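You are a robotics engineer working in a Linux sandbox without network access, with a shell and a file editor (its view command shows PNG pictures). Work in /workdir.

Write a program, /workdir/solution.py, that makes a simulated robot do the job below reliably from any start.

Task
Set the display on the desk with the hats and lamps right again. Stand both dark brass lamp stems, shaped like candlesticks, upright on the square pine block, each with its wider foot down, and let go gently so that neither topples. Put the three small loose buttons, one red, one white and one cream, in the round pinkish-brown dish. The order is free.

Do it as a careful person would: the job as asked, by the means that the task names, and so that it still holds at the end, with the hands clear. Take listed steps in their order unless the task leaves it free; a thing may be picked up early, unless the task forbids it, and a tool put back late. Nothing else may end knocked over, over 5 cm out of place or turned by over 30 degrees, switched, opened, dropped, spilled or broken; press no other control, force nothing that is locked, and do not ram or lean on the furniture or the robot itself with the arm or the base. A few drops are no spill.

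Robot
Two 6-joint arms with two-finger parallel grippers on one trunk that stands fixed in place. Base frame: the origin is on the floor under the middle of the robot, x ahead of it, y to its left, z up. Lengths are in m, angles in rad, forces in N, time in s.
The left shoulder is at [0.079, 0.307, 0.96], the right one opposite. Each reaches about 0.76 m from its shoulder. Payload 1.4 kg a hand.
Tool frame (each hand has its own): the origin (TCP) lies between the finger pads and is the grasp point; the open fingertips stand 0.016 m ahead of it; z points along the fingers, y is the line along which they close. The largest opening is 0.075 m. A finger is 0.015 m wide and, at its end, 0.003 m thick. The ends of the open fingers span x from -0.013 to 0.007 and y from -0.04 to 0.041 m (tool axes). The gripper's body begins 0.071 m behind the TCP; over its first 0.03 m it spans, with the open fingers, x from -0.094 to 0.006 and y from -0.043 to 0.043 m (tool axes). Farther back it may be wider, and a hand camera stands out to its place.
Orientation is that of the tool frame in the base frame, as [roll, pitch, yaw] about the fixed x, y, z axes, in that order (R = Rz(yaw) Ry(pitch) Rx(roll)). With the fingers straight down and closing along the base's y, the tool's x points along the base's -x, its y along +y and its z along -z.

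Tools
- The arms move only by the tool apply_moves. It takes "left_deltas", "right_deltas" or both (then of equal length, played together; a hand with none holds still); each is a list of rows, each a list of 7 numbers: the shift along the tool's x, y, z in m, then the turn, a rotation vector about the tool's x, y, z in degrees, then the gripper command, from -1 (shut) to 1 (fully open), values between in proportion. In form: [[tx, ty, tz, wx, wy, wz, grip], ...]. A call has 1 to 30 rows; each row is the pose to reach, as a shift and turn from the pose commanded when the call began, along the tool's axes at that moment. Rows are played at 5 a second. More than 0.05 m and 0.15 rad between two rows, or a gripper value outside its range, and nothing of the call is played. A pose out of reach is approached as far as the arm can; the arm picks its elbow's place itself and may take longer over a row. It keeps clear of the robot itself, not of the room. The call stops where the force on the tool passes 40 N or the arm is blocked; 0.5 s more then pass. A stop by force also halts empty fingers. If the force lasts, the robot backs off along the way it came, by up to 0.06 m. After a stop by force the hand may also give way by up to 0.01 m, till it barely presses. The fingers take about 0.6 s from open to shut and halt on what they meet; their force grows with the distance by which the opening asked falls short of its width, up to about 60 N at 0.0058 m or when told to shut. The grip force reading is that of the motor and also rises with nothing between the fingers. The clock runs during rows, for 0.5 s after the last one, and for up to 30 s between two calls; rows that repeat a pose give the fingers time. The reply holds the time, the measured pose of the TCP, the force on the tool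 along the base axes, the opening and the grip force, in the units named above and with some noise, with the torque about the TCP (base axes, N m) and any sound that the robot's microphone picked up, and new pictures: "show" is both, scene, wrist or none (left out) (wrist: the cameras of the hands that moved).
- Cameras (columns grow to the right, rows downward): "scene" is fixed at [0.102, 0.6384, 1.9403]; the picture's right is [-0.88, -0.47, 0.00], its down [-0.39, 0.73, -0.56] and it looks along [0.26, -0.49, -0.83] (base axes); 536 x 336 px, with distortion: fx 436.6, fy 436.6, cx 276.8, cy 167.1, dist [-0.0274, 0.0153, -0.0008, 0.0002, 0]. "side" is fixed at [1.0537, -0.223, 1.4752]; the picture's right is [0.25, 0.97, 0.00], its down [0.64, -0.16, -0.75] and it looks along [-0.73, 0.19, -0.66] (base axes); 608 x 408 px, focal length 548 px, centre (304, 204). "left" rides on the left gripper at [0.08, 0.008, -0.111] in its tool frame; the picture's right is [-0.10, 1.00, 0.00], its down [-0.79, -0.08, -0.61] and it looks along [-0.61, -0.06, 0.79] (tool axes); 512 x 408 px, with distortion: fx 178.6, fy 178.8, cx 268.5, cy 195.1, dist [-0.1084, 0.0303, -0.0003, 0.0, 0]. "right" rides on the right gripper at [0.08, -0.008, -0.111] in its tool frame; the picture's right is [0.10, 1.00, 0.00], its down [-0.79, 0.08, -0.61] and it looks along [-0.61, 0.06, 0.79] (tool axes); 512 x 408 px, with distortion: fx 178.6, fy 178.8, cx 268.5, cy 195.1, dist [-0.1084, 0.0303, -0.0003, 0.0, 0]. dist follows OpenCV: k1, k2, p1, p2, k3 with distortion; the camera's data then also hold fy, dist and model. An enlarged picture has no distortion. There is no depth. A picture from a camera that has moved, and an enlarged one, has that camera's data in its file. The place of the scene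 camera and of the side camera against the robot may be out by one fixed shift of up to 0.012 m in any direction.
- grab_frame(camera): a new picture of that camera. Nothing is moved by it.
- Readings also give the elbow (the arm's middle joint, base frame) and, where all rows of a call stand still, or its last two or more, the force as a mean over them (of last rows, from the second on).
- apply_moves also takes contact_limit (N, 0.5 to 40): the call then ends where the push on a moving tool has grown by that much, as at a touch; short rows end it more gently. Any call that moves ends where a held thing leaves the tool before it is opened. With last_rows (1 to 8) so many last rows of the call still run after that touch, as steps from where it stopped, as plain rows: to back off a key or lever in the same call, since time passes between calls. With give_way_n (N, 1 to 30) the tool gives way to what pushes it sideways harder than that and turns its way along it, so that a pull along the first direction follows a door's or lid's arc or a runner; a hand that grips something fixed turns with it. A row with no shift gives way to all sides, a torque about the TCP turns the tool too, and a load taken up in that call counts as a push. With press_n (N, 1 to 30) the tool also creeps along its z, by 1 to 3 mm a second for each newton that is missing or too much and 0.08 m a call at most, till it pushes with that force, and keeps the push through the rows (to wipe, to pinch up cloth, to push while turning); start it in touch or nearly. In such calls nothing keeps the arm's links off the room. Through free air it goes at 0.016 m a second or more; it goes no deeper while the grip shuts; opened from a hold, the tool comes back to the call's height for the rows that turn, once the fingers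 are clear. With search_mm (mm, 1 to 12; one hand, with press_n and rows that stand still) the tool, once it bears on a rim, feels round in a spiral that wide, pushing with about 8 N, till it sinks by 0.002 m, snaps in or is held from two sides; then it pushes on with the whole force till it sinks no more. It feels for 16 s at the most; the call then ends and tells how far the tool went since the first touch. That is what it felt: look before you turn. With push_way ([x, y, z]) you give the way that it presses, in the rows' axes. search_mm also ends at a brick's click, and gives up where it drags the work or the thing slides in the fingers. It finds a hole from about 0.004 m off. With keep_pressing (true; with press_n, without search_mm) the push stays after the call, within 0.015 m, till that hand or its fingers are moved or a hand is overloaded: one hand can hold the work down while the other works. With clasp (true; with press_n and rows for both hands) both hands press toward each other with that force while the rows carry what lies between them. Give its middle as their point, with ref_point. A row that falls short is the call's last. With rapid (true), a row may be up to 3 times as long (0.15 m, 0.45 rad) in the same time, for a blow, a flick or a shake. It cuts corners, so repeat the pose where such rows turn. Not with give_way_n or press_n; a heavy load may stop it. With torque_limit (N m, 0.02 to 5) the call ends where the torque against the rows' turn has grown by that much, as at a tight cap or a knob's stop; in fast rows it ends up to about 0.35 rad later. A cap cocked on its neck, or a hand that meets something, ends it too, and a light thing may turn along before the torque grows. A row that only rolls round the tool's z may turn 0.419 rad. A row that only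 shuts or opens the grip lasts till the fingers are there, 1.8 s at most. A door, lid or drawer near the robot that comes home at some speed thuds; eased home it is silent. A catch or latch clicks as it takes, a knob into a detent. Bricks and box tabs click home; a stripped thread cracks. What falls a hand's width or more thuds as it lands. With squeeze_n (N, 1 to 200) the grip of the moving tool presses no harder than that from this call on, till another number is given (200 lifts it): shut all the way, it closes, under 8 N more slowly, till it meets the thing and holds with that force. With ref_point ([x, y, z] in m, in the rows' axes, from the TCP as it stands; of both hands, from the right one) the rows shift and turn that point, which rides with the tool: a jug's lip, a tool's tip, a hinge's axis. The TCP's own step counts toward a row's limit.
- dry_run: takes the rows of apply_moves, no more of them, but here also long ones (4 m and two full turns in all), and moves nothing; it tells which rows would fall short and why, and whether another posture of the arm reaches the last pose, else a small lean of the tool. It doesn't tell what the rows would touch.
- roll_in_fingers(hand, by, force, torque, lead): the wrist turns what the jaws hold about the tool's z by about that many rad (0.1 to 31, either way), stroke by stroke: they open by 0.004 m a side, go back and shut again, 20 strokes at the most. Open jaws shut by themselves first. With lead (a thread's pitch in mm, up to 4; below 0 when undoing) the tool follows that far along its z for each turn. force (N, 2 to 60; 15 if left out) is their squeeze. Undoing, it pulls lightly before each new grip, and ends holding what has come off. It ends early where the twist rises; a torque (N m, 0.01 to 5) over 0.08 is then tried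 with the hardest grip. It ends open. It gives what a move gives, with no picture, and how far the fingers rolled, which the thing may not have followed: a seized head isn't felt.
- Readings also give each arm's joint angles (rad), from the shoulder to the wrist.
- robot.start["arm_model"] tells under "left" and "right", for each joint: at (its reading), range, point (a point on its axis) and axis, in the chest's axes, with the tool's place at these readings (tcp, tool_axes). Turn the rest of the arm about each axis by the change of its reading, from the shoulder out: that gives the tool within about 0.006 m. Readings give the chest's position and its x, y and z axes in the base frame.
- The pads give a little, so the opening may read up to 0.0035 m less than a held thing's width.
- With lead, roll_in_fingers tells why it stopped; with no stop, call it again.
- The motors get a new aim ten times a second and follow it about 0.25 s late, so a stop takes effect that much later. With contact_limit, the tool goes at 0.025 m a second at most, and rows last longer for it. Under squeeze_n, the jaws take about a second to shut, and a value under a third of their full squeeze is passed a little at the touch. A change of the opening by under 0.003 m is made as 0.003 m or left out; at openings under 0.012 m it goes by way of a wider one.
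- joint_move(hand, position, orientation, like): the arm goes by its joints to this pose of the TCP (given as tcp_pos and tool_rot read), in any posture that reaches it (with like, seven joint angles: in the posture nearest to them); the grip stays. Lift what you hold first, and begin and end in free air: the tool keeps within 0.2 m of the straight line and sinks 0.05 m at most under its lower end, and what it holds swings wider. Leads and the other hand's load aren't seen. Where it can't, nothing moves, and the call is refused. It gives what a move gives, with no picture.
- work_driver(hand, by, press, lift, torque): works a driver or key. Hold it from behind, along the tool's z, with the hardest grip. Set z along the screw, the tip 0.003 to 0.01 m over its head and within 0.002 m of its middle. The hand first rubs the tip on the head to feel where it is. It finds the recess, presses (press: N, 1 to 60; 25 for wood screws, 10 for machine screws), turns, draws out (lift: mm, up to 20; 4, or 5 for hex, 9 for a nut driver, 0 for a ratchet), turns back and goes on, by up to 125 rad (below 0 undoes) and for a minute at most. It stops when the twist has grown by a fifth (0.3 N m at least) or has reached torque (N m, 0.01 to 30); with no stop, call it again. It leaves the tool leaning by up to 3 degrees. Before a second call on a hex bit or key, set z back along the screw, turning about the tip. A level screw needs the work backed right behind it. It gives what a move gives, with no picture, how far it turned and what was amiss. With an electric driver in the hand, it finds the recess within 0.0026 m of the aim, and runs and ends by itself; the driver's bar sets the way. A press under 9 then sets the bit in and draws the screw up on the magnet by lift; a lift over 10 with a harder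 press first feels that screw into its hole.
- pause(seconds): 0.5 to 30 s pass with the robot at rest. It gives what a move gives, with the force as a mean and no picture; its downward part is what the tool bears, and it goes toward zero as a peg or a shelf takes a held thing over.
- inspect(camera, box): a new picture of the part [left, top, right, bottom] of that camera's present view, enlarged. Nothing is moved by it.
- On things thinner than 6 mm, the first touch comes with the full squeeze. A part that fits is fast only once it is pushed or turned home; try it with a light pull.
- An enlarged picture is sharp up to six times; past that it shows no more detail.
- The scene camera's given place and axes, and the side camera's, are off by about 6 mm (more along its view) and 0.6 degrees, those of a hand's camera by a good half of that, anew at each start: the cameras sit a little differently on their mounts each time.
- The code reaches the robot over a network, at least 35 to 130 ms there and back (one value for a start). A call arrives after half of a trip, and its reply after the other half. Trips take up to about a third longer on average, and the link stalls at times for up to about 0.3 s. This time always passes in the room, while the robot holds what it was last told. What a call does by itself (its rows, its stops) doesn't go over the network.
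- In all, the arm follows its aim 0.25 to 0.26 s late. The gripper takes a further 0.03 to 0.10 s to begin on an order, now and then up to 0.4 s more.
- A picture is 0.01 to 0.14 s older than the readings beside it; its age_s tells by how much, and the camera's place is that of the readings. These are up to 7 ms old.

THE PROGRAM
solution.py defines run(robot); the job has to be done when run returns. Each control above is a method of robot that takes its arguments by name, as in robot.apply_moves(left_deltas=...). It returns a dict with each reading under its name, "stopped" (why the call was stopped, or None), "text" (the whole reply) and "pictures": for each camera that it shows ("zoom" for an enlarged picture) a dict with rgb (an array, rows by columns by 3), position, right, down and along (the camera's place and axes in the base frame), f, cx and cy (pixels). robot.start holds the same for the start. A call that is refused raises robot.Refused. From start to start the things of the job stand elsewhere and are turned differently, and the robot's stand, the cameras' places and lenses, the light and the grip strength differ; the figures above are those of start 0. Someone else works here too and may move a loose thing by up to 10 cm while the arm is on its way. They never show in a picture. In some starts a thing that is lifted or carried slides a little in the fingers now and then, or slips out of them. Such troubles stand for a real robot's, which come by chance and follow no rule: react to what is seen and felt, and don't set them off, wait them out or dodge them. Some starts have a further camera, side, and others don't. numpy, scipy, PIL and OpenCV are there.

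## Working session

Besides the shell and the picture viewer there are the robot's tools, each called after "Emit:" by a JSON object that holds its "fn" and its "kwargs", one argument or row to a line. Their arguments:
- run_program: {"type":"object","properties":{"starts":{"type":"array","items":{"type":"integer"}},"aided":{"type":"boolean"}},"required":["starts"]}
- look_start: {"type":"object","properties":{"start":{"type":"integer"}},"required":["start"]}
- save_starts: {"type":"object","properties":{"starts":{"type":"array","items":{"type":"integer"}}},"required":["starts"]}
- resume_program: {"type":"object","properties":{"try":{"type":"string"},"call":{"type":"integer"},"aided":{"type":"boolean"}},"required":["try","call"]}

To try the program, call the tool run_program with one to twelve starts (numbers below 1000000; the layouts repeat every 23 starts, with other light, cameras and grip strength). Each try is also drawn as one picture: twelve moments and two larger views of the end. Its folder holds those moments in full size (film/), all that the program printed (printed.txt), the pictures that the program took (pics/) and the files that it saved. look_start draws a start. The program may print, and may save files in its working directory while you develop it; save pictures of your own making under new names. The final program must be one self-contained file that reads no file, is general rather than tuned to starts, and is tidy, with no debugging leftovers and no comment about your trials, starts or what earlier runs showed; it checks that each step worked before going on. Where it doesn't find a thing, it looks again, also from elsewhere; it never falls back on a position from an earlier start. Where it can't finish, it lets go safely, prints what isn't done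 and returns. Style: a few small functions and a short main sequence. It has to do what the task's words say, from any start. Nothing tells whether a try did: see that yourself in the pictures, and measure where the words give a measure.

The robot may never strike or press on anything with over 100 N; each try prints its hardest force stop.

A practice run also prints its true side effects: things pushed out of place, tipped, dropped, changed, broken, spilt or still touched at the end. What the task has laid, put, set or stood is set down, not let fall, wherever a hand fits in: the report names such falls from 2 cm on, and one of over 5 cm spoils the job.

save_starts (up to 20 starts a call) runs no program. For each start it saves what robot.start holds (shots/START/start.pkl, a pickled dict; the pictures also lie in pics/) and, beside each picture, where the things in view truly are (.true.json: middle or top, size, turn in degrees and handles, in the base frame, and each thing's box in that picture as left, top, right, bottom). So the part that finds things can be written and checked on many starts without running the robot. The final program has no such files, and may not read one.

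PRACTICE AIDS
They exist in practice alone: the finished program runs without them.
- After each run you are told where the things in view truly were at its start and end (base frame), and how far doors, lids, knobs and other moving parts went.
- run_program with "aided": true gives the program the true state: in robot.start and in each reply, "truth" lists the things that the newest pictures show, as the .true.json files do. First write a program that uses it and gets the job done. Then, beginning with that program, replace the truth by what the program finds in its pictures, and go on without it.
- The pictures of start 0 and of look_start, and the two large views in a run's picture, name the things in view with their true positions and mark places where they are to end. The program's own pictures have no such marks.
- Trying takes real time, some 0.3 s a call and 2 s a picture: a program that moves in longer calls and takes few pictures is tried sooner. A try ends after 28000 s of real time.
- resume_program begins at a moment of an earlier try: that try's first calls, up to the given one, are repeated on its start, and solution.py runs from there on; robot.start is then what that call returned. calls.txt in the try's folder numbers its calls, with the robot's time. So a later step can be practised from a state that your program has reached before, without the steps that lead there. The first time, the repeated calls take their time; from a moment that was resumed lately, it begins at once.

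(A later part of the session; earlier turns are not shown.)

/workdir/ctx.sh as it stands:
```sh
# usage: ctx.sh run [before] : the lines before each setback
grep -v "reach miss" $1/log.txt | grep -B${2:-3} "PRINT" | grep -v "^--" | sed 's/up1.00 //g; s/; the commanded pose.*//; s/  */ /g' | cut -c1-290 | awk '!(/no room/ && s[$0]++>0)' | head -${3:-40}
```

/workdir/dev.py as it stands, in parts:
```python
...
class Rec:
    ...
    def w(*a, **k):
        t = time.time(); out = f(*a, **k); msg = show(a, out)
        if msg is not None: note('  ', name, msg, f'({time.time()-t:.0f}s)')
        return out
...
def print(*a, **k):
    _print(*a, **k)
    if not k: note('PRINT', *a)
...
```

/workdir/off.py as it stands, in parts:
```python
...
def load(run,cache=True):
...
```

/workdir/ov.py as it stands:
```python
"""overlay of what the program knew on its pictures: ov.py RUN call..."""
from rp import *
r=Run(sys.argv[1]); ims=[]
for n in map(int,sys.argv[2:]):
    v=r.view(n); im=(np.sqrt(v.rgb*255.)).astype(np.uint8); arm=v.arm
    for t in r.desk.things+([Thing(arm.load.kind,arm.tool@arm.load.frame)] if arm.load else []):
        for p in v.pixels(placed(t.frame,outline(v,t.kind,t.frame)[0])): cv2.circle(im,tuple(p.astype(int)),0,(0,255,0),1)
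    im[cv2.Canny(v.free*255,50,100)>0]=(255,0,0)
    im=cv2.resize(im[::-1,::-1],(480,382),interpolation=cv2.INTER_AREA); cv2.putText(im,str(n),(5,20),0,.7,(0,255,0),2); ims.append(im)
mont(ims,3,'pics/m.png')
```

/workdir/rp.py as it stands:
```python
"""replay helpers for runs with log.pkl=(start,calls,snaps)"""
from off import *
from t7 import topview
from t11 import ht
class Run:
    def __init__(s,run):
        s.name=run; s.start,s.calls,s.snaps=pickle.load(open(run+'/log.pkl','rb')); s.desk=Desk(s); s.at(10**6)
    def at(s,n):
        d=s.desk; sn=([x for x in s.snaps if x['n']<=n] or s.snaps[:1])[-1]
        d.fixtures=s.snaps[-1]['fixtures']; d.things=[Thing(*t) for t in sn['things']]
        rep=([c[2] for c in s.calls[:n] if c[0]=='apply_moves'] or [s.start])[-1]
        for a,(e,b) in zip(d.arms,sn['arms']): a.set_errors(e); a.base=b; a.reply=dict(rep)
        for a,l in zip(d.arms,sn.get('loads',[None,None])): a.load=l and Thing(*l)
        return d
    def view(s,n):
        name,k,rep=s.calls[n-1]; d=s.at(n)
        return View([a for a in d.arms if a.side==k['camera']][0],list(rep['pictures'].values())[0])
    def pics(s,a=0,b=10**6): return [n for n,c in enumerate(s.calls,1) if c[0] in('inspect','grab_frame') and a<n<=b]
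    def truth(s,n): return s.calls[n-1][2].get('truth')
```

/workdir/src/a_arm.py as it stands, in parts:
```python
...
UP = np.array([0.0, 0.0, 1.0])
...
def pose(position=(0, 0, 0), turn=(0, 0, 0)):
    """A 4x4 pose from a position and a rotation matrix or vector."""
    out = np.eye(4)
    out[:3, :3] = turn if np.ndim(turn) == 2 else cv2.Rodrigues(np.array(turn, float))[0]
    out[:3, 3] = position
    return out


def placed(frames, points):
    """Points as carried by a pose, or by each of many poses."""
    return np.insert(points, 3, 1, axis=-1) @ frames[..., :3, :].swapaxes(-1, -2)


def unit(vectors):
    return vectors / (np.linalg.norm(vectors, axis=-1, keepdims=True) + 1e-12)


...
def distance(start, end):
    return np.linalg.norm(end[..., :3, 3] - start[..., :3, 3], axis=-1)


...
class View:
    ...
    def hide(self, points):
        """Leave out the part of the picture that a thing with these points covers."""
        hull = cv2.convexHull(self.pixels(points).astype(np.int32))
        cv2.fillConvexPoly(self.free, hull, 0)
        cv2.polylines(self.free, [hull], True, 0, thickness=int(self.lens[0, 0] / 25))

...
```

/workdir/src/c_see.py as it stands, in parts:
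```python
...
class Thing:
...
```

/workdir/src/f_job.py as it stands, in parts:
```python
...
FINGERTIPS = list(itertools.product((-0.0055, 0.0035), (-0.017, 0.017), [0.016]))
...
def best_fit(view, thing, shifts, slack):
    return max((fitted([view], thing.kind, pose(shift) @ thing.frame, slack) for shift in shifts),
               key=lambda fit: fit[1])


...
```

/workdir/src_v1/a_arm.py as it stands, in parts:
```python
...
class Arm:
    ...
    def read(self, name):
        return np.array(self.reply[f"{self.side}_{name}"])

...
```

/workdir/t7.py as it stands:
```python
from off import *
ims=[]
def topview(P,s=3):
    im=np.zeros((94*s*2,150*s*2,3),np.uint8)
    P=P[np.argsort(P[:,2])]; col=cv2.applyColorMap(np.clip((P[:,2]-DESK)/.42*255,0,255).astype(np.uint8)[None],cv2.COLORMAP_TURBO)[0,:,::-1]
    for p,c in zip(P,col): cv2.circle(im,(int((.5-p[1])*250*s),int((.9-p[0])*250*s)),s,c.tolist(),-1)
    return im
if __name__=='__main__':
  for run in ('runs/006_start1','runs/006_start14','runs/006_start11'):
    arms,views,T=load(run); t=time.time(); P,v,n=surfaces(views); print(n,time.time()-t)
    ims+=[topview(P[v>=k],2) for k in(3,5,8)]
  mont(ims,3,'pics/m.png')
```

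View /workdir/pics/m.png

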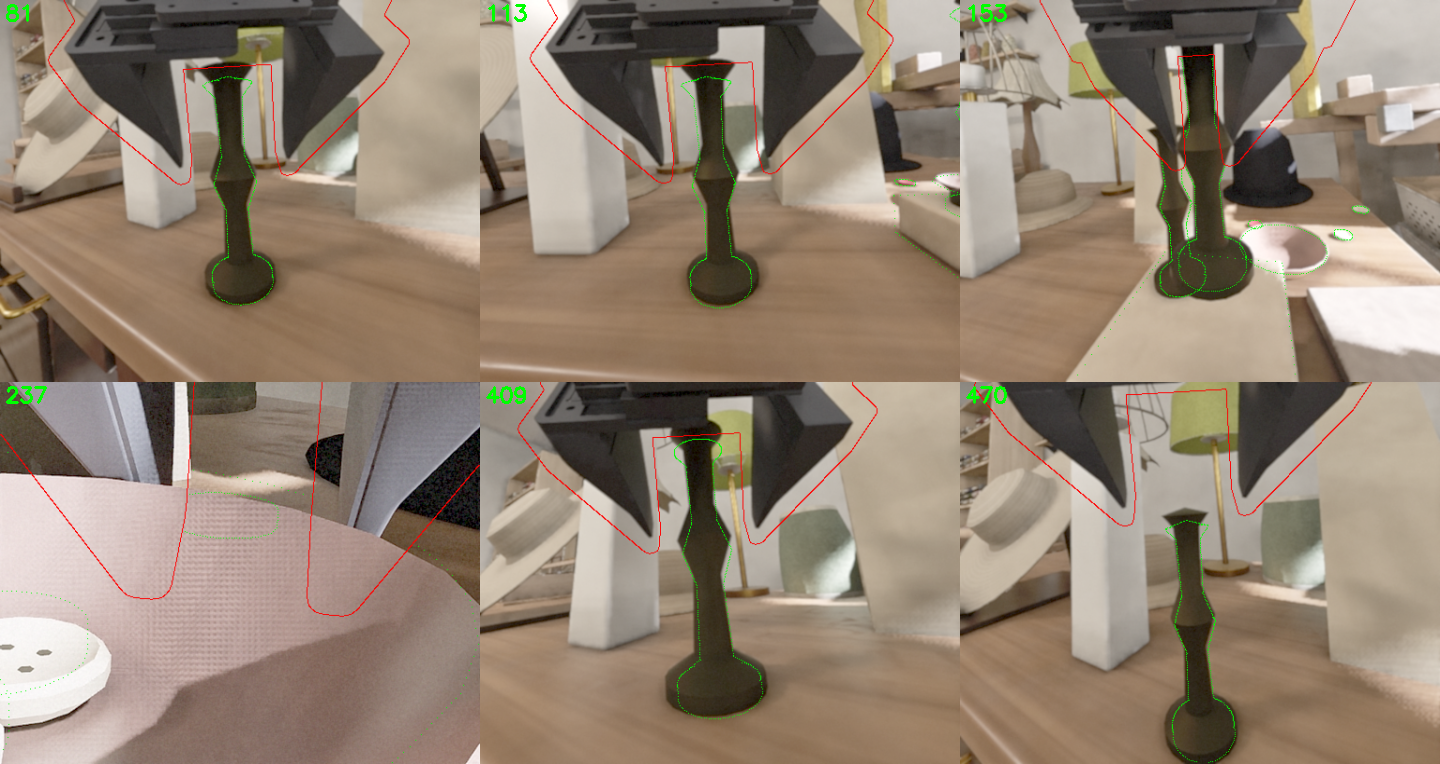

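```bash
cd /workdir && export OMP_NUM_THREADS=1 && grep -E "take_stock|calibrate" runs/014_start42/log.txt | sed 's/up1.00 //g; s/  */ /g' | cut -c1-330 | head -8; cat > t50.py <<'E'
from rp import *
r=Run(sys.argv[1])
print([(t['name'],t.get('size')) for t in r.start['truth'] if 'stem' in t['name'] or 'button' in t['name']])
for n in map(int,sys.argv[2:]):
    v=r.view(n)
    t=min([t for t in r.desk.things if t.kind=='stem'],key=lambda t:distance(t.frame,v.arm.tool))
    out=[]
    for sl in ((0.004,0.004,0,0,0,0),(0.004,0.004,0.003,0,0,0),(0.01,0.01,0.01,0,0,0)):
        f,m=best_fit(v,t,itertools.product((-0.005,0,0.005),(-0.005,0,0.005),[0] if sl[2]==0 else (-0.005,0,0.005)),sl)
        out.append(f"{np.round(f[:3,3]*1000,1)} {m:.2f}")
    print(n,np.round(t.frame[:3,3]*1000,1),' | '.join(out))
E
python t50.py runs/014_start42 81 113 271 349 409 470 503
```

```text
 calibrate (np.float64(0.6827435773145905), 4074) (50s)
 take_stock 27v block [511.2 61.1 760.9] m0.67; dish [544.4 -65.9 760. ] m0.61; stem [669.4 204.8 756.9] m0.71; stem [ 472.2 -139.5 759.2] m0.63; button [ 551.1 -269.8 755.4] m0.83; button [ 526. -171.2 759.8] m0.72; button [ 626.4 -100.1 761.7] m0.68 (338s)
 take_stock 14v block [511.5 61.7 760.2] m0.71; dish [543.2 -66.3 760.6] m0.68; stem [670. 204.8 755.5] m0.73; stem [550.1 61.5 792.8] m0.66; button [ 548.4 -268.5 759.6] m0.87; button [624.5 -99.8 762.9] m0.74; button [ 526.7 -170.1 760.3] m0.64 (27s)
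 take_stock 15v block [511.7 61.9 760.3] m0.73; dish [544.1 -66.5 760. ] m0.70; stem [549.7 61.3 795.8] m0.76; stem [670.4 202.4 757. ] m0.73; button [ 547.5 -267.7 762.2] m0.86; button [ 627.2 -101.6 761.8] m0.72; button [ 525.9 -170.7 762.6] m0.66 (29s)
 take_stock 14v block [512.1 61.1 760.1] m0.70; dish [543.6 -66.5 760.3] m0.64; stem [675.2 202.4 757.6] m0.66; stem [549.9 62.6 796. ] m0.64; button [ 548.3 -267.4 761. ] m0.87; button [624.1 -99.5 762.7] m0.71; button [ 525.7 -170.8 761.3] m0.62 (30s)
 take_stock 15v block [510.8 61. 760.7] m0.75; dish [544.6 -67.2 759.2] m0.73; stem [675.9 203.2 757.3] m0.79; stem [549.8 61.3 795.1] m0.76; button [ 626.1 -101.5 761.2] m0.67; button [539. -61.8 764.2] m0.65; button [558.8 -70.6 764. ] m0.57 (26s)
 take_stock 14v block [511.1 60.7 760.6] m0.74; dish [542.1 -66.6 761.2] m0.71; stem [678.4 203.8 756.5] m0.73; stem [549. 61.1 794.1] m0.71; button [ 625.5 -100.1 761.8] m0.70; button [538.2 -61.7 764. ] m0.55; button [558.4 -70.5 763.8] m0.53 (24s)
 take_stock 15v block [511.1 61.2 760.2] m0.76; dish [543.3 -66.5 759.5] m0.72; stem [550.8 61.6 794.3] m0.74; stem [680.7 201.3 757.5] m0.70; button [ 624.8 -101. 762.6] m0.71; button [539.3 -61.5 763.3] m0.68; button [559. -70.3 763.4] m0.60 (27s)
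[('tarnished brass stem', [0.044, 0.042, 0.145]), ('tarnished brass stem', [0.044, 0.042, 0.145]), ('red button', [0.022, 0.022, 0.005]), ('white button', [0.022, 0.022, 0.005]), ('cream button', [0.022, 0.022, 0.005])]
81 [669.4 204.8 756.9] [675.8 203.9 756.9] 0.56 | [661.1 207.2 764.5] 0.76 | [661.2 207.2 764.4] 0.76
113 [670.  204.8 755.5] [675.3 197.6 755.5] 0.55 | [662.2 208.1 764.6] 0.75 | [662.2 208.1 764.6] 0.76
271 [675.9 203.2 757.3] [682.8 204.3 757.3] 0.57 | [668.9 207.5 764.2] 0.77 | [668.9 207.5 764.1] 0.78
349 [680.7 201.3 757.5] [683.1 207.6 757.5] 0.50 | [675.2 205.6 763.5] 0.75 | [675.2 205.6 763.5] 0.75
409 [683.3 201.5 756.9] [684.2 201.5 756.9] 0.46 | [673.7 204.5 763.1] 0.76 | [673.6 204.5 763. ] 0.76
470 [685.1 200.5 754.2] [689.7 200.2 754.2] 0.57 | [677.7 203.1 763.6] 0.76 | [677.2 203.2 763.6] 0.77
503 [685.6 201.  755.3] [680.6 198.5 755.3] 0.44 | [675.5 208.4 762.6] 0.81 | [675.5 208.4 762.6] 0.81
```

```bash
cd /workdir && export OMP_NUM_THREADS=1 && cat > t51.py <<'E'
# sights in logs: z fixed vs free
from rp import *
import re,glob
kinds=sys.argv[1].split(',')
for run in sum((sorted(glob.glob(a)) for a in sys.argv[2:]),[]):
    r=Run(run); L=open(run+'/log.txt').read().split('\n'); rows=[]
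    for i,l in enumerate(L):
        m=re.match(r'\s+best_fit sight (\w+) ',l)
        if m and m[1] in kinds:
            k=re.match(r'(\d+) ',L[i-1])
            if not k: continue
            n=int(k[1])
            if r.calls[n-1][0]!='inspect': continue
            v=r.view(n); arm=v.arm
            if arm.load and m[1] in('block','dish'): v.hide(placed(arm.tool,arm.load.points))
            c=[t for t in r.desk.things if t.kind==m[1]]
            if not c: continue
            t=min(c,key=lambda t:distance(t.frame,v.arm.tool))
            if m[1]=='stem' and 'release' in L[i-2]: continue
            sh=list(itertools.product((-0.005,0,0.005),(-0.005,0,0.005),[0]))
            f0,m0=best_fit(v,t,sh,(0.004,0.004,0,0,0,0)); f1,m1=best_fit(v,t,sh,(0.004,0.004,0.003,0,0,0))
            rows.append(f"{m0:.2f}>{m1:.2f} z{(f1-f0)[2,3]*1000:+.0f} d{np.linalg.norm((f1-f0)[:2,3])*1000:.0f}")
    print(run[5:],' | '.join(rows[:8]),flush=True)
E
(python t51.py stem 'runs/014_*' > o1.txt &  python t51.py block 'runs/014_*' > o2.txt; wait); cat o1.txt; echo; cat o2.txt; python t51.py dish 'runs/014_*'
```

```text
014_start28 0.71>0.81 z+6 d6 | 0.69>0.84 z+5 d7 | 0.70>0.70 z-0 d0 | 0.57>0.72 z-3 d4
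014_start33 0.73>0.83 z+5 d11 | 0.69>0.84 z+4 d5 | 0.77>0.79 z-1 d1 | 0.65>0.81 z-4 d5
014_start34 0.77>0.76 z+0 d0 | 0.82>0.83 z+0 d0 | 0.79>0.80 z+1 d1 | 0.67>0.81 z-2 d2
014_start37 0.75>0.85 z+4 d11 | 0.69>0.88 z+3 d4 | 0.68>0.74 z+2 d3 | 0.65>0.77 z+2 d2
014_start38 0.79>0.81 z+2 d7 | 0.75>0.82 z+1 d4 | 0.67>0.78 z-3 d2 | 0.63>0.81 z-4 d5
014_start39 0.78>0.85 z+3 d3 | 0.81>0.88 z+1 d0 | 0.73>0.78 z-1 d2 | 0.71>0.80 z-2 d4
014_start40 0.74>0.81 z+4 d8 | 0.74>0.82 z+2 d2 | 0.80>0.80 z-0 d0 | 0.74>0.84 z-3 d3
014_start41 0.77>0.82 z+3 d9 | 0.67>0.84 z+3 d4 | 0.74>0.75 z+1 d7 | 0.76>0.79 z-1 d3 | 0.76>0.81 z+2 d2 | 0.74>0.81 z-1 d4
014_start42 0.82>0.82 z+0 d0 | 0.80>0.80 z-0 d0 | 0.61>0.63 z+2 d2 | 0.56>0.59 z+2 d3 | 0.59>0.61 z+2 d2 | 0.55>0.59 z+2 d3 | 0.58>0.60 z+2 d3 | 0.57>0.59 z+1 d2
014_start45 0.77>0.86 z+4 d10 | 0.77>0.88 z+3 d3 | 0.82>0.82 z+0 d1 | 0.78>0.84 z-1 d1 | 0.76>0.81 z+2 d2 | 0.81>0.88 z+1 d0 | 0.75>0.83 z+7 d5 | 0.77>0.86 z+4 d5

014_start28 0.69>0.93 z+2 d3 | 0.76>0.86 z+1 d2 | 0.81>0.84 z-1 d1 | 0.78>0.84 z-1 d1
014_start33 0.82>0.95 z+2 d2 | 0.80>0.93 z+1 d2 | 0.87>0.89 z-1 d1 | 0.83>0.86 z-1 d0
014_start34 0.85>0.87 z-0 d0 | 0.60>0.82 z-2 d6 | 0.93>0.93 z-0 d0 | 0.87>0.88 z-1 d0
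014_start37 0.66>0.93 z+3 d4 | 0.91>0.91 z+0 d0 | 0.62>0.89 z+3 d0 | 0.84>0.91 z+1 d1
014_start38 0.92>0.92 z-0 d0 | 0.79>0.92 z-1 d3 | 0.87>0.88 z-0 d0 | 0.88>0.88 z-0 d0
014_start39 0.73>0.93 z+2 d3 | 0.93>0.93 z+0 d0 | 0.84>0.90 z-1 d1 | 0.88>0.89 z-0 d0
014_start40 0.78>0.89 z+1 d2 | 0.84>0.90 z+1 d1 | 0.89>0.93 z-1 d2 | 0.76>0.89 z-2 d1
014_start41 0.85>0.95 z+1 d2 | 0.88>0.91 z+1 d1 | 0.87>0.92 z-1 d1 | 0.84>0.90 z-1 d1
014_start42 0.83>0.94 z-2 d2 | 0.74>0.92 z-2 d4 | 0.45>0.81 z+6 d9 | 0.45>0.82 z+6 d9
014_start45 0.71>0.97 z+3 d3 | 0.75>0.94 z+1 d2 | 0.89>0.95 z+1 d0 | 0.89>0.89 z+0 d0 | 0.54>0.62 z+2 d1 | 0.47>0.50 z+2 d6 | 0.73>0.93 z+4 d0 | 0.72>0.93 z+3 d0
014_start28 0.87>0.88 z-0 d0 | 0.82>0.83 z-0 d0 | 0.83>0.85 z-1 d1 | 0.80>0.82 z-1 d1 | 0.81>0.86 z-2 d4 | 0.73>0.81 z-2 d2
014_start33 0.88>0.88 z-0 d0 | 0.90>0.91 z-0 d1 | 0.86>0.87 z+1 d2 | 0.86>0.87 z-0 d0 | 0.90>0.91 z-1 d0 | 0.89>0.89 z+0 d0
014_start34 0.89>0.94 z+1 d1 | 0.92>0.94 z+1 d1 | 0.90>0.91 z+1 d1 | 0.87>0.91 z+1 d1 | 0.91>0.91 z-0 d0 | 0.84>0.84 z+0 d0
014_start37 0.71>0.83 z-2 d4 | 0.56>0.86 z-2 d8 | 0.76>0.76 z-0 d1 | 0.70>0.81 z-2 d7
014_start38 0.87>0.91 z-2 d3 | 0.86>0.90 z-1 d3 | 0.87>0.89 z-2 d4 | 0.82>0.87 z-2 d4 | 0.84>0.84 z-0 d0 | 0.89>0.93 z-1 d1
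014_start39 0.89>0.89 z+0 d0 | 0.90>0.92 z+1 d1 | 0.88>0.91 z-1 d1 | 0.90>0.92 z-1 d1 | 0.88>0.88 z-1 d3 | 0.91>0.91 z-1 d1
014_start40 0.92>0.93 z+1 d1 | 0.93>0.94 z+0 d0 | 0.87>0.92 z+2 d3 | 0.91>0.92 z+1 d4
014_start41 0.85>0.91 z-2 d3 | 0.88>0.91 z-1 d1 | 0.84>0.89 z-2 d4 | 0.80>0.89 z-2 d3 | 0.72>0.88 z-3 d1 | 0.79>0.83 z-2 d1
014_start42 0.88>0.93 z-1 d1 | 0.87>0.92 z-1 d1 | 0.79>0.86 z-1 d2 | 0.81>0.85 z-2 d1 | 0.88>0.89 z+0 d0 | 0.84>0.84 z+0 d0
014_start45 0.81>0.91 z+2 d4 | 0.84>0.94 z+2 d2 | 0.91>0.93 z+1 d1 | 0.83>0.91 z+1 d2 | 0.91>0.92 z+0 d0 | 0.92>0.94 z+1 d1
```

```bash
cd /workdir && grep -v "reach miss" runs/014_start37/log.txt | sed 's/up1.00 //g; s/; the commanded pose.*//; s/  */ /g' | awk '/best_take button/{f=1} f' | cut -c1-300 | grep -n -E "PRINT|best_take|take_stock" | cut -c1-330
```

```text
1: best_take button right [594.3 -86.6 773.2] h-0 t30.0 l0.0 rate 0.96 (7s)
41: best_take button right [ 539.8 -135. 786.6] h135 t-10.0 l4.6 rate 0.86 (9s)
81: best_take button right [ 590.3 -202.7 778.7] h120 t-40.1 l4.6 rate 0.29 (14s)
99:PRINT Looking again: the button is not in the fingers
102: take_stock 16v block [501.7 156.9 762.1] m0.73; dish [546.7 31.2 760.3] m0.74; stem [468.7 152.8 793.9] m0.72; stem [543.9 158. 794.1] m0.72; button [ 600.8 -213.8 762.8] m0.78; button [539.7 23.3 761.7] m0.72; button [533.6 43.5 764.9] m0.71 (29s)
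103: best_take button right [ 599.5 -208.9 779.5] h120 t-40.1 l4.6 rate 0.22 (6s)
119:PRINT Looking again: the button is not in the fingers
122: take_stock 15v block [500.7 155.8 763.1] m0.74; dish [544.2 31.2 762.8] m0.76; stem [543.6 156.8 793.6] m0.73; stem [468. 151.4 794. ] m0.70; button [530.5 42.6 767.8] m0.78; button [537.5 23. 763.3] m0.70; button [ 596.1 -215.7 765.4] m0.68 (26s)
123: best_take button right [ 594.8 -210.8 782.1] h120 t-40.1 l4.6 rate 0.09 (6s)
140:PRINT Looking again: the button is not in the fingers
143: take_stock 16v block [503. 155.7 761.7] m0.73; dish [545.4 30.4 761.1] m0.72; stem [545.2 158.1 793.4] m0.74; stem [469. 151.9 794. ] m0.74; button [532.7 42.4 765.9] m0.79; button [538.2 22. 762.6] m0.73; button [ 596.8 -220.4 762.5] m0.72 (28s)
144:PRINT Looking again: there is no room to take the button
145: take_stock 15v block [501.9 156. 761.9] m0.73; dish [544.5 30.9 762.4] m0.75; stem [545.2 157.9 792.2] m0.73; stem [469.5 152.4 793. ] m0.71; button [532.9 42.3 765.7] m0.81; button [538.5 21.9 761.8] m0.80; button [ 596.5 -220.1 762.5] m0.68 (28s)
146:PRINT Looking again: there is no room to take the button
147: take_stock 15v block [501. 156.2 762.2] m0.81; dish [543.5 30.3 761.6] m0.74; stem [542.8 156.8 794. ] m0.77; stem [467.6 151.4 793.9] m0.76; button [531.2 42.1 766.5] m0.85; button [536.9 22.5 763.4] m0.78; button [ 596. -220.5 762.2] m0.62 (25s)
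148:PRINT Looking again: there is no room to take the button
149: take_stock 15v block [501.2 157. 762. ] m0.74; dish [544.5 32.1 761.8] m0.75; stem [468.3 152.6 793.5] m0.73; stem [544.9 158.6 792.5] m0.71; button [532.5 43.4 765.5] m0.78; button [538.4 22.5 762. ] m0.77; button [ 597.2 -220.3 761.1] m0.46 (30s)
150: best_take button right [ 595.9 -215.4 777.8] h120 t-40.1 l4.6 rate 0.07 (7s)
167:PRINT Looking again: the button is not in the fingers
170: take_stock 16v block [501.1 156. 762.8] m0.72; dish [544.7 30.1 760.7] m0.68; stem [468.6 153. 794.1] m0.73; stem [544.3 158.9 793.8] m0.73; button [537.9 22.8 763.2] m0.76; button [532.9 43.5 765. ] m0.74; button [714.1 -12.5 757.9] m0.51 (29s)
171:PRINT Looking again: there is no room to take the button
172: take_stock 15v block [500.5 155.6 763. ] m0.74; dish [543.7 31. 763.1] m0.75; stem [543.7 156.8 793.4] m0.70; stem [467.8 151.4 794. ] m0.69; button [530.6 42.2 767.6] m0.78; button [535.8 22. 765.3] m0.73; button [514.7 31.3 791. ] m0.41 (27s)
```

```bash
cd /workdir; grep -v "reach miss" runs/014_start37/log.txt | sed 's/up1.00 //g; s/; the commanded pose.*//; s/  */ /g' | awk '/best_take button/{f=1} f' | cut -c1-200 | sed -n '81,101p;104,119p;150,168p'
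```

```text
 best_take button right [ 590.3 -202.7 778.7] h120 t-40.1 l4.6 rate 0.29 (14s)
208 414s take/grip r 3 [502.7 -2.6 892.5] h43 t28.9 l3.4 w38.0 g0 [ 0 0 -3] 
209 422s take/travel r 25 [534.5 -86.6 861.9] h94 t-18.4 l-16.7 w38.0 g0 [1 2 2] 
210 428s take/travel r 25 [ 579.7 -189.1 805.8] h120 t-40.2 l6.2 w38.0 g0 [-5 -2 -1] 
211 true eam button [ 600. -229. 762.] tilt 0
 best_fit sight button shift [0.9 2.5 0. ] m0.89 (0s)
212 429s straddle/reach r 4 [ 589.4 -197. 798.5] h120 t-40.5 l4.5 w38.0 g0 [-7 -4 2] 
213 430s straddle/reach r 3 [ 591.2 -197.8 791.3] h120 t-40.5 l3.9 w38.0 g0 [3 2 1] 
214 431s straddle/reach r 2 [ 589.1 -202.3 784.4] h120 t-40.5 l4.6 w38.0 g0 [-6 -2 1] 
215 432s straddle/reach r 2 [ 590.4 -201.1 785.6] h120 t-40.2 l4.6 w38.0 g0 [-7 -4 2] 
216 433s straddle/reach r 2 [ 590.3 -200.9 785.3] h120 t-40.1 l4.5 w38.0 g0 [-4 -3 1] 
217 434s straddle/touch_down r 4 [ 590.7 -200.8 779. ] h120 t-40.1 l4.5 w37.6 g0 [-8 -4 3] 
218 436s straddle/touch_down r 4 [ 592.3 -199.7 777.1] h120 t-40.0 l4.1 w31.5 g0 [-9 -4 5] 
219 true eam button [ 600. -229. 762.] tilt 0
 best_fit sight button shift [0.4 0.9 0. ] m0.93 (0s)
 straddle [ 0.7 0.6 -0.2] (25s)
220 439s take/grip r 3 [ 595.2 -198.5 777.1] h120 t-40.1 l3.2 w0.0 g24 [-4 -3 4] 
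221 441s take/withdraw r 8 [ 580.3 -188.6 795.1] h120 t-40.1 l6.2 w0.0 g25 [ 0 0 -2] 
PRINT Looking again: the button is not in the fingers
222 444s release/grip r 8 [ 581.4 -187.7 802.7] h120 t-39.9 l5.5 w31.2 g0 [-6 -4 -1] 
223 445s release/withdraw r 3 [ 580.3 -188.2 816.1] h120 t-39.9 l6.4 w31.2 g0 [ 0 0 -2] 
253 540s take/grip r 3 [ 277.7 -167. 999.3] h1 t0.1 l0.3 w38.0 g0 [1 1 0] 
254 559s take/travel r 28 [466.6 -99.5 936.2] h61 t-6.5 l-18.0 w38.0 g0 [-7 -4 -2] 
255 565s take/travel r 28 [ 590.9 -191.9 810.3] h120 t-39.8 l5.1 w38.0 g0 [-2 -1 -1] 
256 true eam button [ 608. -235. 762.] tilt 0
 best_fit sight button shift [0.1 3. 0. ] m0.96 (0s)
257 567s straddle/reach r 6 [ 598.5 -200. 797.2] h120 t-40.2 l4.3 w38.0 g0 [2 3 1] 
258 568s straddle/reach r 4 [ 595.2 -206.9 780.8] h120 t-40.2 l5.4 w38.0 g0 [ 0 0 -1] 
259 569s straddle/reach r 2 [ 598.7 -205.7 784.3] h120 t-40.1 l4.6 w38.0 g0 [ 2 2 -2] 
260 571s straddle/touch_down r 4 [ 600.7 -205.9 782.3] h120 t-40.2 l3.9 w38.0 g0 [-8 -4 2] 
261 572s straddle/touch_down r 4 [ 603.5 -204.9 778.3] h120 t-40.4 l3.0 w31.9 g0 [-2 0 1] 
262 true eam button [ 608. -235. 762.] tilt 0
 best_fit sight button shift [0.6 0.1 0. ] m0.96 (0s)
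 straddle [0.9 3.8 0.2] (22s)
263 575s take/grip r 3 [ 605.5 -204.9 778.7] h120 t-40.9 l2.9 w0.0 g14 [5 3 2] 
264 577s take/withdraw r 9 [ 592.9 -193.6 806.8] h120 t-40.9 l5.0 w0.0 g14 [-2 -1 0] 
PRINT Looking again: the button is not in the fingers
 best_take button right [ 595.9 -215.4 777.8] h120 t-40.1 l4.6 rate 0.07 (7s)
416 1025s take/grip r 3 [ 275.3 -167. 994. ] h1 t-0.8 l0.5 w38.0 g0 [ 0 -1 0] 
417 1046s take/travel r 24 [ 453. -115.7 976.1] h53 t-0.2 l-17.4 w38.0 g0 [-5 -5 -3] 
418 1052s take/travel r 23 [ 588.3 -194. 814.4] h121 t-40.2 l4.8 w38.0 g0 [-6 -2 0] 
419 true eam button [ 604. -242. 762.] tilt 0
 best_fit sight button shift [-0.1 2.5 0. ] m0.84 (0s)
420 1053s straddle/reach r 5 [ 594.4 -207.1 796.9] h120 t-40.1 l4.3 w38.0 g0 [1 2 1] 
421 1054s straddle/reach r 2 [ 595.8 -210.6 789.2] h120 t-40.2 l3.7 w38.0 g0 [0 2 1] 
422 1055s straddle/reach r 2 [ 592.7 -212.6 780.3] h120 t-40.2 l4.7 w38.0 g0 [-3 -1 1] 
423 1056s straddle/reach r 2 [ 594.4 -214.1 782.7] h120 t-40.1 l5.1 w38.0 g0 [-7 -2 2] 
424 1058s straddle/touch_down r 4 [ 595.2 -214.9 778.9] h120 t-40.1 l5.1 w38.0 g0 [-7 -2 4] 
425 1059s straddle/touch_down r 4 [ 596.6 -214.2 778.6] h120 t-40.2 l4.7 w31.5 g0 [-6 -2 5] 
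426 true eam button [ 604. -242. 762.] tilt 0
 best_fit sight button shift [0.4 0.7 0. ] m0.84 (0s)
 straddle [ 2. -0.7 -0.4] (21s)
427 1062s take/grip r 3 [ 599.3 -212.8 777.9] h120 t-40.7 l3.9 w0.0 g35 [4 3 4] 
428 1063s take/withdraw r 3 [ 596. -215.5 779.7] h120 t-40.7 l5.0 w0.0 g35 [ 6 4 -2] 
PRINT Looking again: the button is not in the fingers
429 1066s release/grip r 8 [ 596.2 -213.8 782.7] h120 t-41.1 l4.9 w30.4 g0 [-6 -3 1] 
```

```bash
cd /workdir && export OMP_NUM_THREADS=1 && python ov.py runs/014_start37 211 219 256 262 419 426; grep -h -A1 "^   straddle" runs/01[34]_*/log.txt | grep "take/grip" | awk '{print $(NF-7),$0}' | sed 's/.*\] h/h/; s/\[.*//' | awk '{t=substr($2,2); l=substr($3,2); w=substr($4,2); k=sprintf("t%d l%d", (t<0?t-2.5:t+2.5)/5, (l>2||l<-2)); n[k]++; if (w+0<10) f[k]++} END{for(k in n) print k, n[k], f[k]+0}' | sort
```

```text
t-2 l0 3 0
t-2 l1 2 0
t-4 l0 2 0
t-4 l1 6 0
t-6 l1 4 0
t-7 l0 2 0
t-7 l1 1 0
t-8 l1 4 4
t0 l0 6 0
t0 l1 1 0
t2 l0 8 0
t2 l1 5 0
t4 l0 5 0
t4 l1 2 0
t6 l0 9 1
t6 l1 4 0
t8 l0 2 1
t8 l1 1 1
```

View /workdir/pics/m.png

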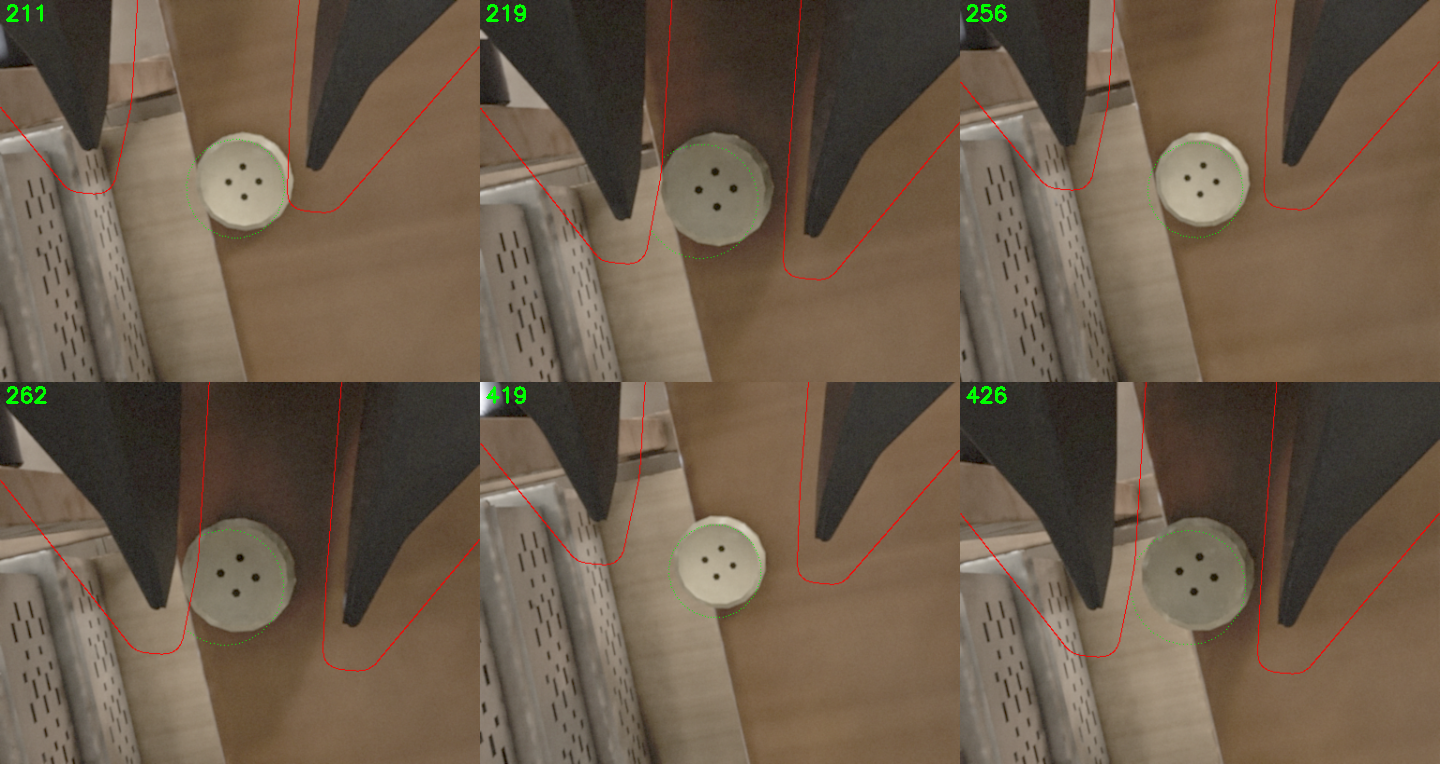

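```bash
cd /workdir && export OMP_NUM_THREADS=1 && cat > t52.py <<'E'
# last look before each button grip: height of the button by its size vs fingertips
from rp import *
import re,glob
out=[]
for run in sum((sorted(glob.glob(a)) for a in sys.argv[1:]),[]):
    r=Run(run); L=open(run+'/log.txt').read().split('\n')
    for i,l in enumerate(L):
        if l.startswith('   straddle') and 'take/grip' in L[i+1]:
            n=int(L[i+1].split()[0])-1
            if r.calls[n-1][0]!='inspect': continue
            v=r.view(n); arm=v.arm; T=arm.tool
            tips=placed(T,FINGERTIPS); low=tips[:,2].min(); high=max(tips[[0,2],2].min(),tips[[1,3],2].min())
            c=tips.mean(0); t=Thing('button',pose([*c[:2],low]))
            sh=list(itertools.product((-0.008,-0.004,0,0.004,0.008),(-0.008,-0.004,0,0.004,0.008),[0]))
            t.frame,m0=best_fit(v,t,sh,(0.004,0.004,0,0,0,0))
            ray=unit(t.frame[:3,3]-v.camera[:3,3])
            f1,m1=best_fit(v,t,np.outer([-0.008,0,0.008],ray),(0.02,0.02,0.02,0,0,0))
            loc=placed(np.linalg.inv(T),f1[:3,3]+0.0025*UP)*1000; loc0=placed(np.linalg.inv(T),t.frame[:3,3]+0.0025*UP)*1000
            m=re.search(r'h(\S+) t(\S+) l(\S+) w(\S+)',L[i+1])
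            out.append((float(m[2]),f"{run[5:]} {n} t{m[2]} l{m[3]} w{m[4]} m{m0:.2f}>{m1:.2f} tips above: {(low-f1[2,3])*1000:.1f}/{(high-f1[2,3])*1000:.1f} in tool {np.round(loc,1)} {np.round(loc0,1)}"))
for o in sorted(out): print(o[1])
E
python t52.py 'runs/013_*' 'runs/014_*' | sed 's/  */ /g; s/start//'
```

```text
014_37 262 t-40.9 l2.9 w0.0 m0.96>0.96 tips above: 1.1/2.9 in tool [-6.8 4. 14.5] [-6.2 3.9 13.6]
014_37 305 t-40.9 l3.1 w0.0 m0.89>0.89 tips above: 1.2/3.5 in tool [-6.3 1.2 15.2] [-5.7 1.2 14.2]
014_37 426 t-40.7 l3.9 w0.0 m0.84>0.85 tips above: 2.6/5.4 in tool [-8.7 -0.4 15.3] [-7.2 -0.5 13.1]
014_37 219 t-40.1 l3.2 w0.0 m0.93>0.93 tips above: 0.3/2.8 in tool [-6.3 0.8 14.2] [-6.1 0.8 13.9]
014_39 177 t-36.5 l-0.0 w21.1 m0.96>0.95 tips above: -0.6/-0.4 in tool [-5.5 -2. 12.2] [-5.9 -1.9 12.8]
014_33 162 t-36.4 l0.4 w20.9 m0.91>0.96 tips above: -3.6/-3.4 in tool [-3.4 -2.5 10.2] [-5.2 -2.1 13.2]
014_41 232 t-35.7 l0.1 w19.5 m0.92>0.90 tips above: -0.7/-0.6 in tool [-5.7 -2.4 12.1] [-6.1 -2.4 12.6]
013_20 185 t-31.6 l-0.5 w19.4 m0.95>0.98 tips above: -3.2/-3.2 in tool [-2. -0.3 11.4] [-3.8 -0.2 14.1]
014_38 186 t-31.6 l3.2 w20.5 m0.94>0.93 tips above: -1.2/1.1 in tool [-6. 0.7 12.8] [-6.7 0.8 13.8]
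013_1 211 t-31.5 l4.1 w21.0 m0.94>0.94 tips above: -0.3/2.4 in tool [-5.7 -0.2 14.2] [-5.9 -0.2 14.4]
014_34 172 t-31.0 l4.0 w21.0 m0.97>0.97 tips above: -0.7/1.9 in tool [-4.4 -1.5 14.3] [-4.8 -1.4 14.9]
013_22 218 t-20.9 l-0.2 w20.8 m0.94>0.93 tips above: -1.0/-1.0 in tool [-3.6 -0. 13. ] [-4.1 0.1 13.9]
013_17 211 t-20.8 l-0.1 w20.7 m0.94>0.90 tips above: 5.1/5.2 in tool [-5.6 -2. 18.8] [-3.2 -2.5 14.2]
014_33 143 t-20.8 l3.9 w20.9 m0.96>0.96 tips above: -1.1/1.7 in tool [-4. -1.9 14. ] [-4.6 -1.8 15. ]
014_40 169 t-20.6 l0.4 w20.3 m0.93>0.94 tips above: -2.1/-2.0 in tool [-2. -2.8 12.4] [-3.2 -2.6 14.2]
014_42 198 t-20.6 l3.5 w21.2 m0.95>0.96 tips above: -3.0/-0.3 in tool [-4.7 0. 11.9] [-6.4 0.3 14.5]
013_19 214 t-20.5 l3.3 w21.1 m0.95>0.97 tips above: -2.6/-0.3 in tool [-2.5 1.7 13. ] [-4. 1.8 15.2]
014_45 256 t-20.5 l-0.2 w20.8 m0.94>0.94 tips above: -1.0/-0.9 in tool [-5.3 -2.2 12.4] [-5.8 -2.2 13.2]
013_13 204 t-20.2 l0.2 w19.5 m0.94>0.92 tips above: 1.2/1.3 in tool [-2.5 -0.2 15.8] [-1.9 -0.3 14.8]
014_37 195 t-10.7 l2.4 w20.9 m0.94>0.95 tips above: -0.2/1.6 in tool [-3.3 3.2 14.8] [-3.4 3.3 14.9]
013_7 173 t-10.4 l3.8 w21.0 m0.95>0.94 tips above: 0.5/2.9 in tool [-3.3 2.2 15.8] [-2.9 2. 15.3]
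014_28 170 t-10.4 l-4.1 w20.1 m0.96>0.97 tips above: -1.9/0.8 in tool [-5. -1.2 13. ] [-6.2 -1.2 14.8]
014_45 237 t-9.8 l-4.4 w20.8 m0.98>0.98 tips above: -1.3/1.4 in tool [-5.3 0.3 13.5] [-6.1 0.4 14.7]
013_22 199 t-9.5 l-3.9 w20.6 m0.98>0.98 tips above: -1.4/1.3 in tool [-1.8 -0.1 14.1] [-2.6 -0.1 15.3]
014_38 166 t-0.2 l0.0 w20.4 m0.96>0.95 tips above: 1.2/1.2 in tool [-5.7 1.2 14.7] [-4.9 1.2 13.5]
014_39 158 t0.1 l0.2 w19.9 m0.95>0.97 tips above: 2.6/2.6 in tool [-6.8 0. 16.1] [-5. -0.2 13.5]
013_21 176 t0.3 l-0.2 w20.7 m0.97>0.97 tips above: -0.6/-0.5 in tool [-3.3 0.3 12.9] [-3.7 0.4 13.6]
013_5 196 t0.4 l0.3 w20.5 m0.97>0.96 tips above: -0.3/-0.3 in tool [ 1.9 1.5 13.2] [ 1.7 1.6 13.5]
013_4 205 t0.5 l0.3 w19.6 m0.97>0.97 tips above: 0.4/0.6 in tool [ 1.1 -0.4 14. ] [ 1.4 -0.5 13.6]
013_13 183 t0.6 l0.3 w19.8 m0.96>0.96 tips above: 0.2/0.3 in tool [-1.7 1.1 13.8] [-1.7 1.1 13.6]
013_7 154 t0.7 l0.5 w20.4 m0.96>0.96 tips above: 0.3/0.4 in tool [ 1.8 0.8 13.8] [ 1.9 0.8 13.6]
013_1 119 t9.8 l-0.4 w19.9 m0.88>0.89 tips above: 5.5/5.8 in tool [-1.5 1.4 20.1] [ 2.2 1. 13.8]
013_4 175 t9.8 l0.3 w20.9 m0.96>0.96 tips above: 0.2/0.4 in tool [-1.1 0.9 14.6] [-1. 0.9 14.4]
014_45 108 t9.8 l-0.1 w20.8 m0.97>0.97 tips above: 1.2/1.3 in tool [-5. 1.3 16.2] [-4.2 1.3 14.8]
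013_22 180 t9.9 l-0.7 w20.6 m0.95>0.96 tips above: 3.1/3.4 in tool [-4.5 4.2 18.1] [-2.4 4. 14.6]
014_28 126 t10.1 l0.5 w20.7 m0.93>0.94 tips above: 3.6/3.9 in tool [-4.5 0.5 18.7] [-1.8 0.5 14.5]
014_40 109 t10.2 l-0.0 w19.6 m0.98>0.98 tips above: 0.1/0.1 in tool [-1.8 2.1 14.5] [-1.7 2.1 14.4]
014_42 218 t10.2 l0.3 w20.2 m0.95>0.95 tips above: 0.4/0.5 in tool [-3. 1.1 15.1] [-2.7 1.1 14.6]
013_17 162 t10.4 l-0.1 w19.6 m0.97>0.97 tips above: -1.2/-1.2 in tool [ 1.7 -0.6 12.5] [ 0.8 -0.6 14. ]
013_20 166 t10.5 l0.3 w20.4 m0.96>0.96 tips above: 0.8/1.0 in tool [-1.4 -0.6 15.3] [-0.8 -0.7 14.4]
013_19 235 t10.6 l0.1 w20.2 m0.95>0.95 tips above: 0.4/0.5 in tool [-0.1 -0.2 14.6] [ 0.2 -0.3 14.2]
013_5 217 t10.6 l0.5 w20.8 m0.92>0.96 tips above: 4.3/4.5 in tool [-4.7 -0.8 19.4] [-1.5 -1.2 14.5]
014_39 112 t10.6 l0.5 w20.5 m0.88>0.94 tips above: 6.3/6.4 in tool [-4. 0.3 21.3] [ 0.3 -0.5 14.1]
014_41 210 t10.6 l0.1 w20.3 m0.96>0.96 tips above: 1.7/2.0 in tool [-3.8 0.7 16.7] [-2.5 0.5 14.7]
014_38 147 t20.3 l-0.1 w20.8 m0.97>0.98 tips above: 1.6/1.8 in tool [-4.3 3.6 18. ] [-2.8 3.5 15.7]
013_13 162 t20.4 l0.5 w21.1 m0.95>0.96 tips above: 1.7/1.7 in tool [-1.8 0.6 17.1] [-0.3 0.4 14.8]
013_7 124 t20.5 l0.5 w20.2 m0.95>0.96 tips above: 2.3/2.5 in tool [ 3.1 -0.2 16.1] [ 4.9 -0.5 12.9]
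013_4 147 t20.8 l0.3 w20.5 m0.97>0.97 tips above: 1.2/1.3 in tool [-1.1 -1.6 16.4] [ 0. -1.7 14.7]
013_5 236 t20.8 l0.4 w20.8 m0.96>0.96 tips above: 1.1/1.3 in tool [-0.7 0.8 16.1] [ 0.3 0.7 14.6]
014_34 118 t20.8 l-0.4 w19.6 m0.91>0.97 tips above: 5.2/5.3 in tool [-6.4 -2.5 22.6] [-2.2 -3.2 15.5]
014_41 158 t20.9 l0.5 w21.1 m0.98>0.99 tips above: -1.0/-0.8 in tool [-0. 1.4 13.7] [-0.9 1.4 15.1]
013_20 118 t30.1 l0.3 w19.7 m0.97>0.97 tips above: 0.5/0.8 in tool [ 4.7 -1. 13.2] [ 5.2 -1. 12.3]
013_21 136 t30.3 l-0.1 w19.6 m0.96>0.97 tips above: 1.8/1.8 in tool [ 0.9 1. 16.8] [ 2.7 0.7 13.6]
013_19 372 t30.6 l0.2 w19.7 m0.95>0.95 tips above: -0.9/-0.8 in tool [ 8.1 -0.5 9.4] [ 7. -0.5 11.1]
014_28 107 t30.7 l0.6 w19.5 m0.95>0.95 tips above: 0.8/0.9 in tool [-0.3 -1. 16.3] [ 0.6 -1.1 14.9]
014_42 391 t30.9 l0.6 w20.9 m0.98>0.98 tips above: -0.1/-0.0 in tool [ 0.7 -0.8 14.6] [ 0.6 -0.8 14.9]
013_17 191 t31.0 l-0.2 w19.6 m0.92>0.92 tips above: 0.2/0.2 in tool [ 3. 0.7 13.7] [ 3.3 0.6 13.2]
013_21 157 t31.1 l0.1 w20.7 m0.95>0.97 tips above: 2.4/2.4 in tool [ 3.1 1.3 16.1] [ 5.5 0.9 11.9]
014_40 129 t31.1 l-0.4 w19.6 m0.92>0.92 tips above: 2.1/2.2 in tool [-1.5 2. 18.5] [ 0.8 1.4 14.7]
014_33 121 t31.2 l-0.1 w20.5 m0.90>0.90 tips above: 1.3/1.4 in tool [ 0.3 0.5 16.6] [ 1.7 0.2 14.2]
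013_13 121 t31.3 l0.4 w16.0 m0.97>0.97 tips above: 1.3/1.4 in tool [ 5.7 -1.9 13.3] [ 7.1 -2. 11. ]
014_34 153 t31.3 l0.3 w20.6 m0.91>0.96 tips above: 3.3/3.4 in tool [ 0.6 1.7 18.7] [ 3.8 1.5 13. ]
014_37 165 t31.3 l0.4 w19.4 m0.93>0.95 tips above: 2.6/2.7 in tool [ 1. 0.6 17.6] [ 3.7 -0. 13.1]
013_1 140 t31.7 l-4.3 w0.0 m0.90>0.94 tips above: 4.3/7.0 in tool [ 2.3 -0.2 20.4] [ 6.8 -0.9 12.8]
013_19 264 t40.8 l-0.1 w0.0 m0.95>0.95 tips above: -1.0/-0.9 in tool [12.1 0.5 4.3] [10.4 0.5 7. ]
013_1 191 t41.0 l0.2 w20.5 m0.93>0.96 tips above: 3.2/3.3 in tool [ 3.1 2.3 17.3] [8.3 2.3 8.6]
013_19 329 t41.2 l0.2 w0.0 m0.94>0.95 tips above: -0.0/-0.0 in tool [9.4 0. 7.6] [9.3 0. 7.8]
```

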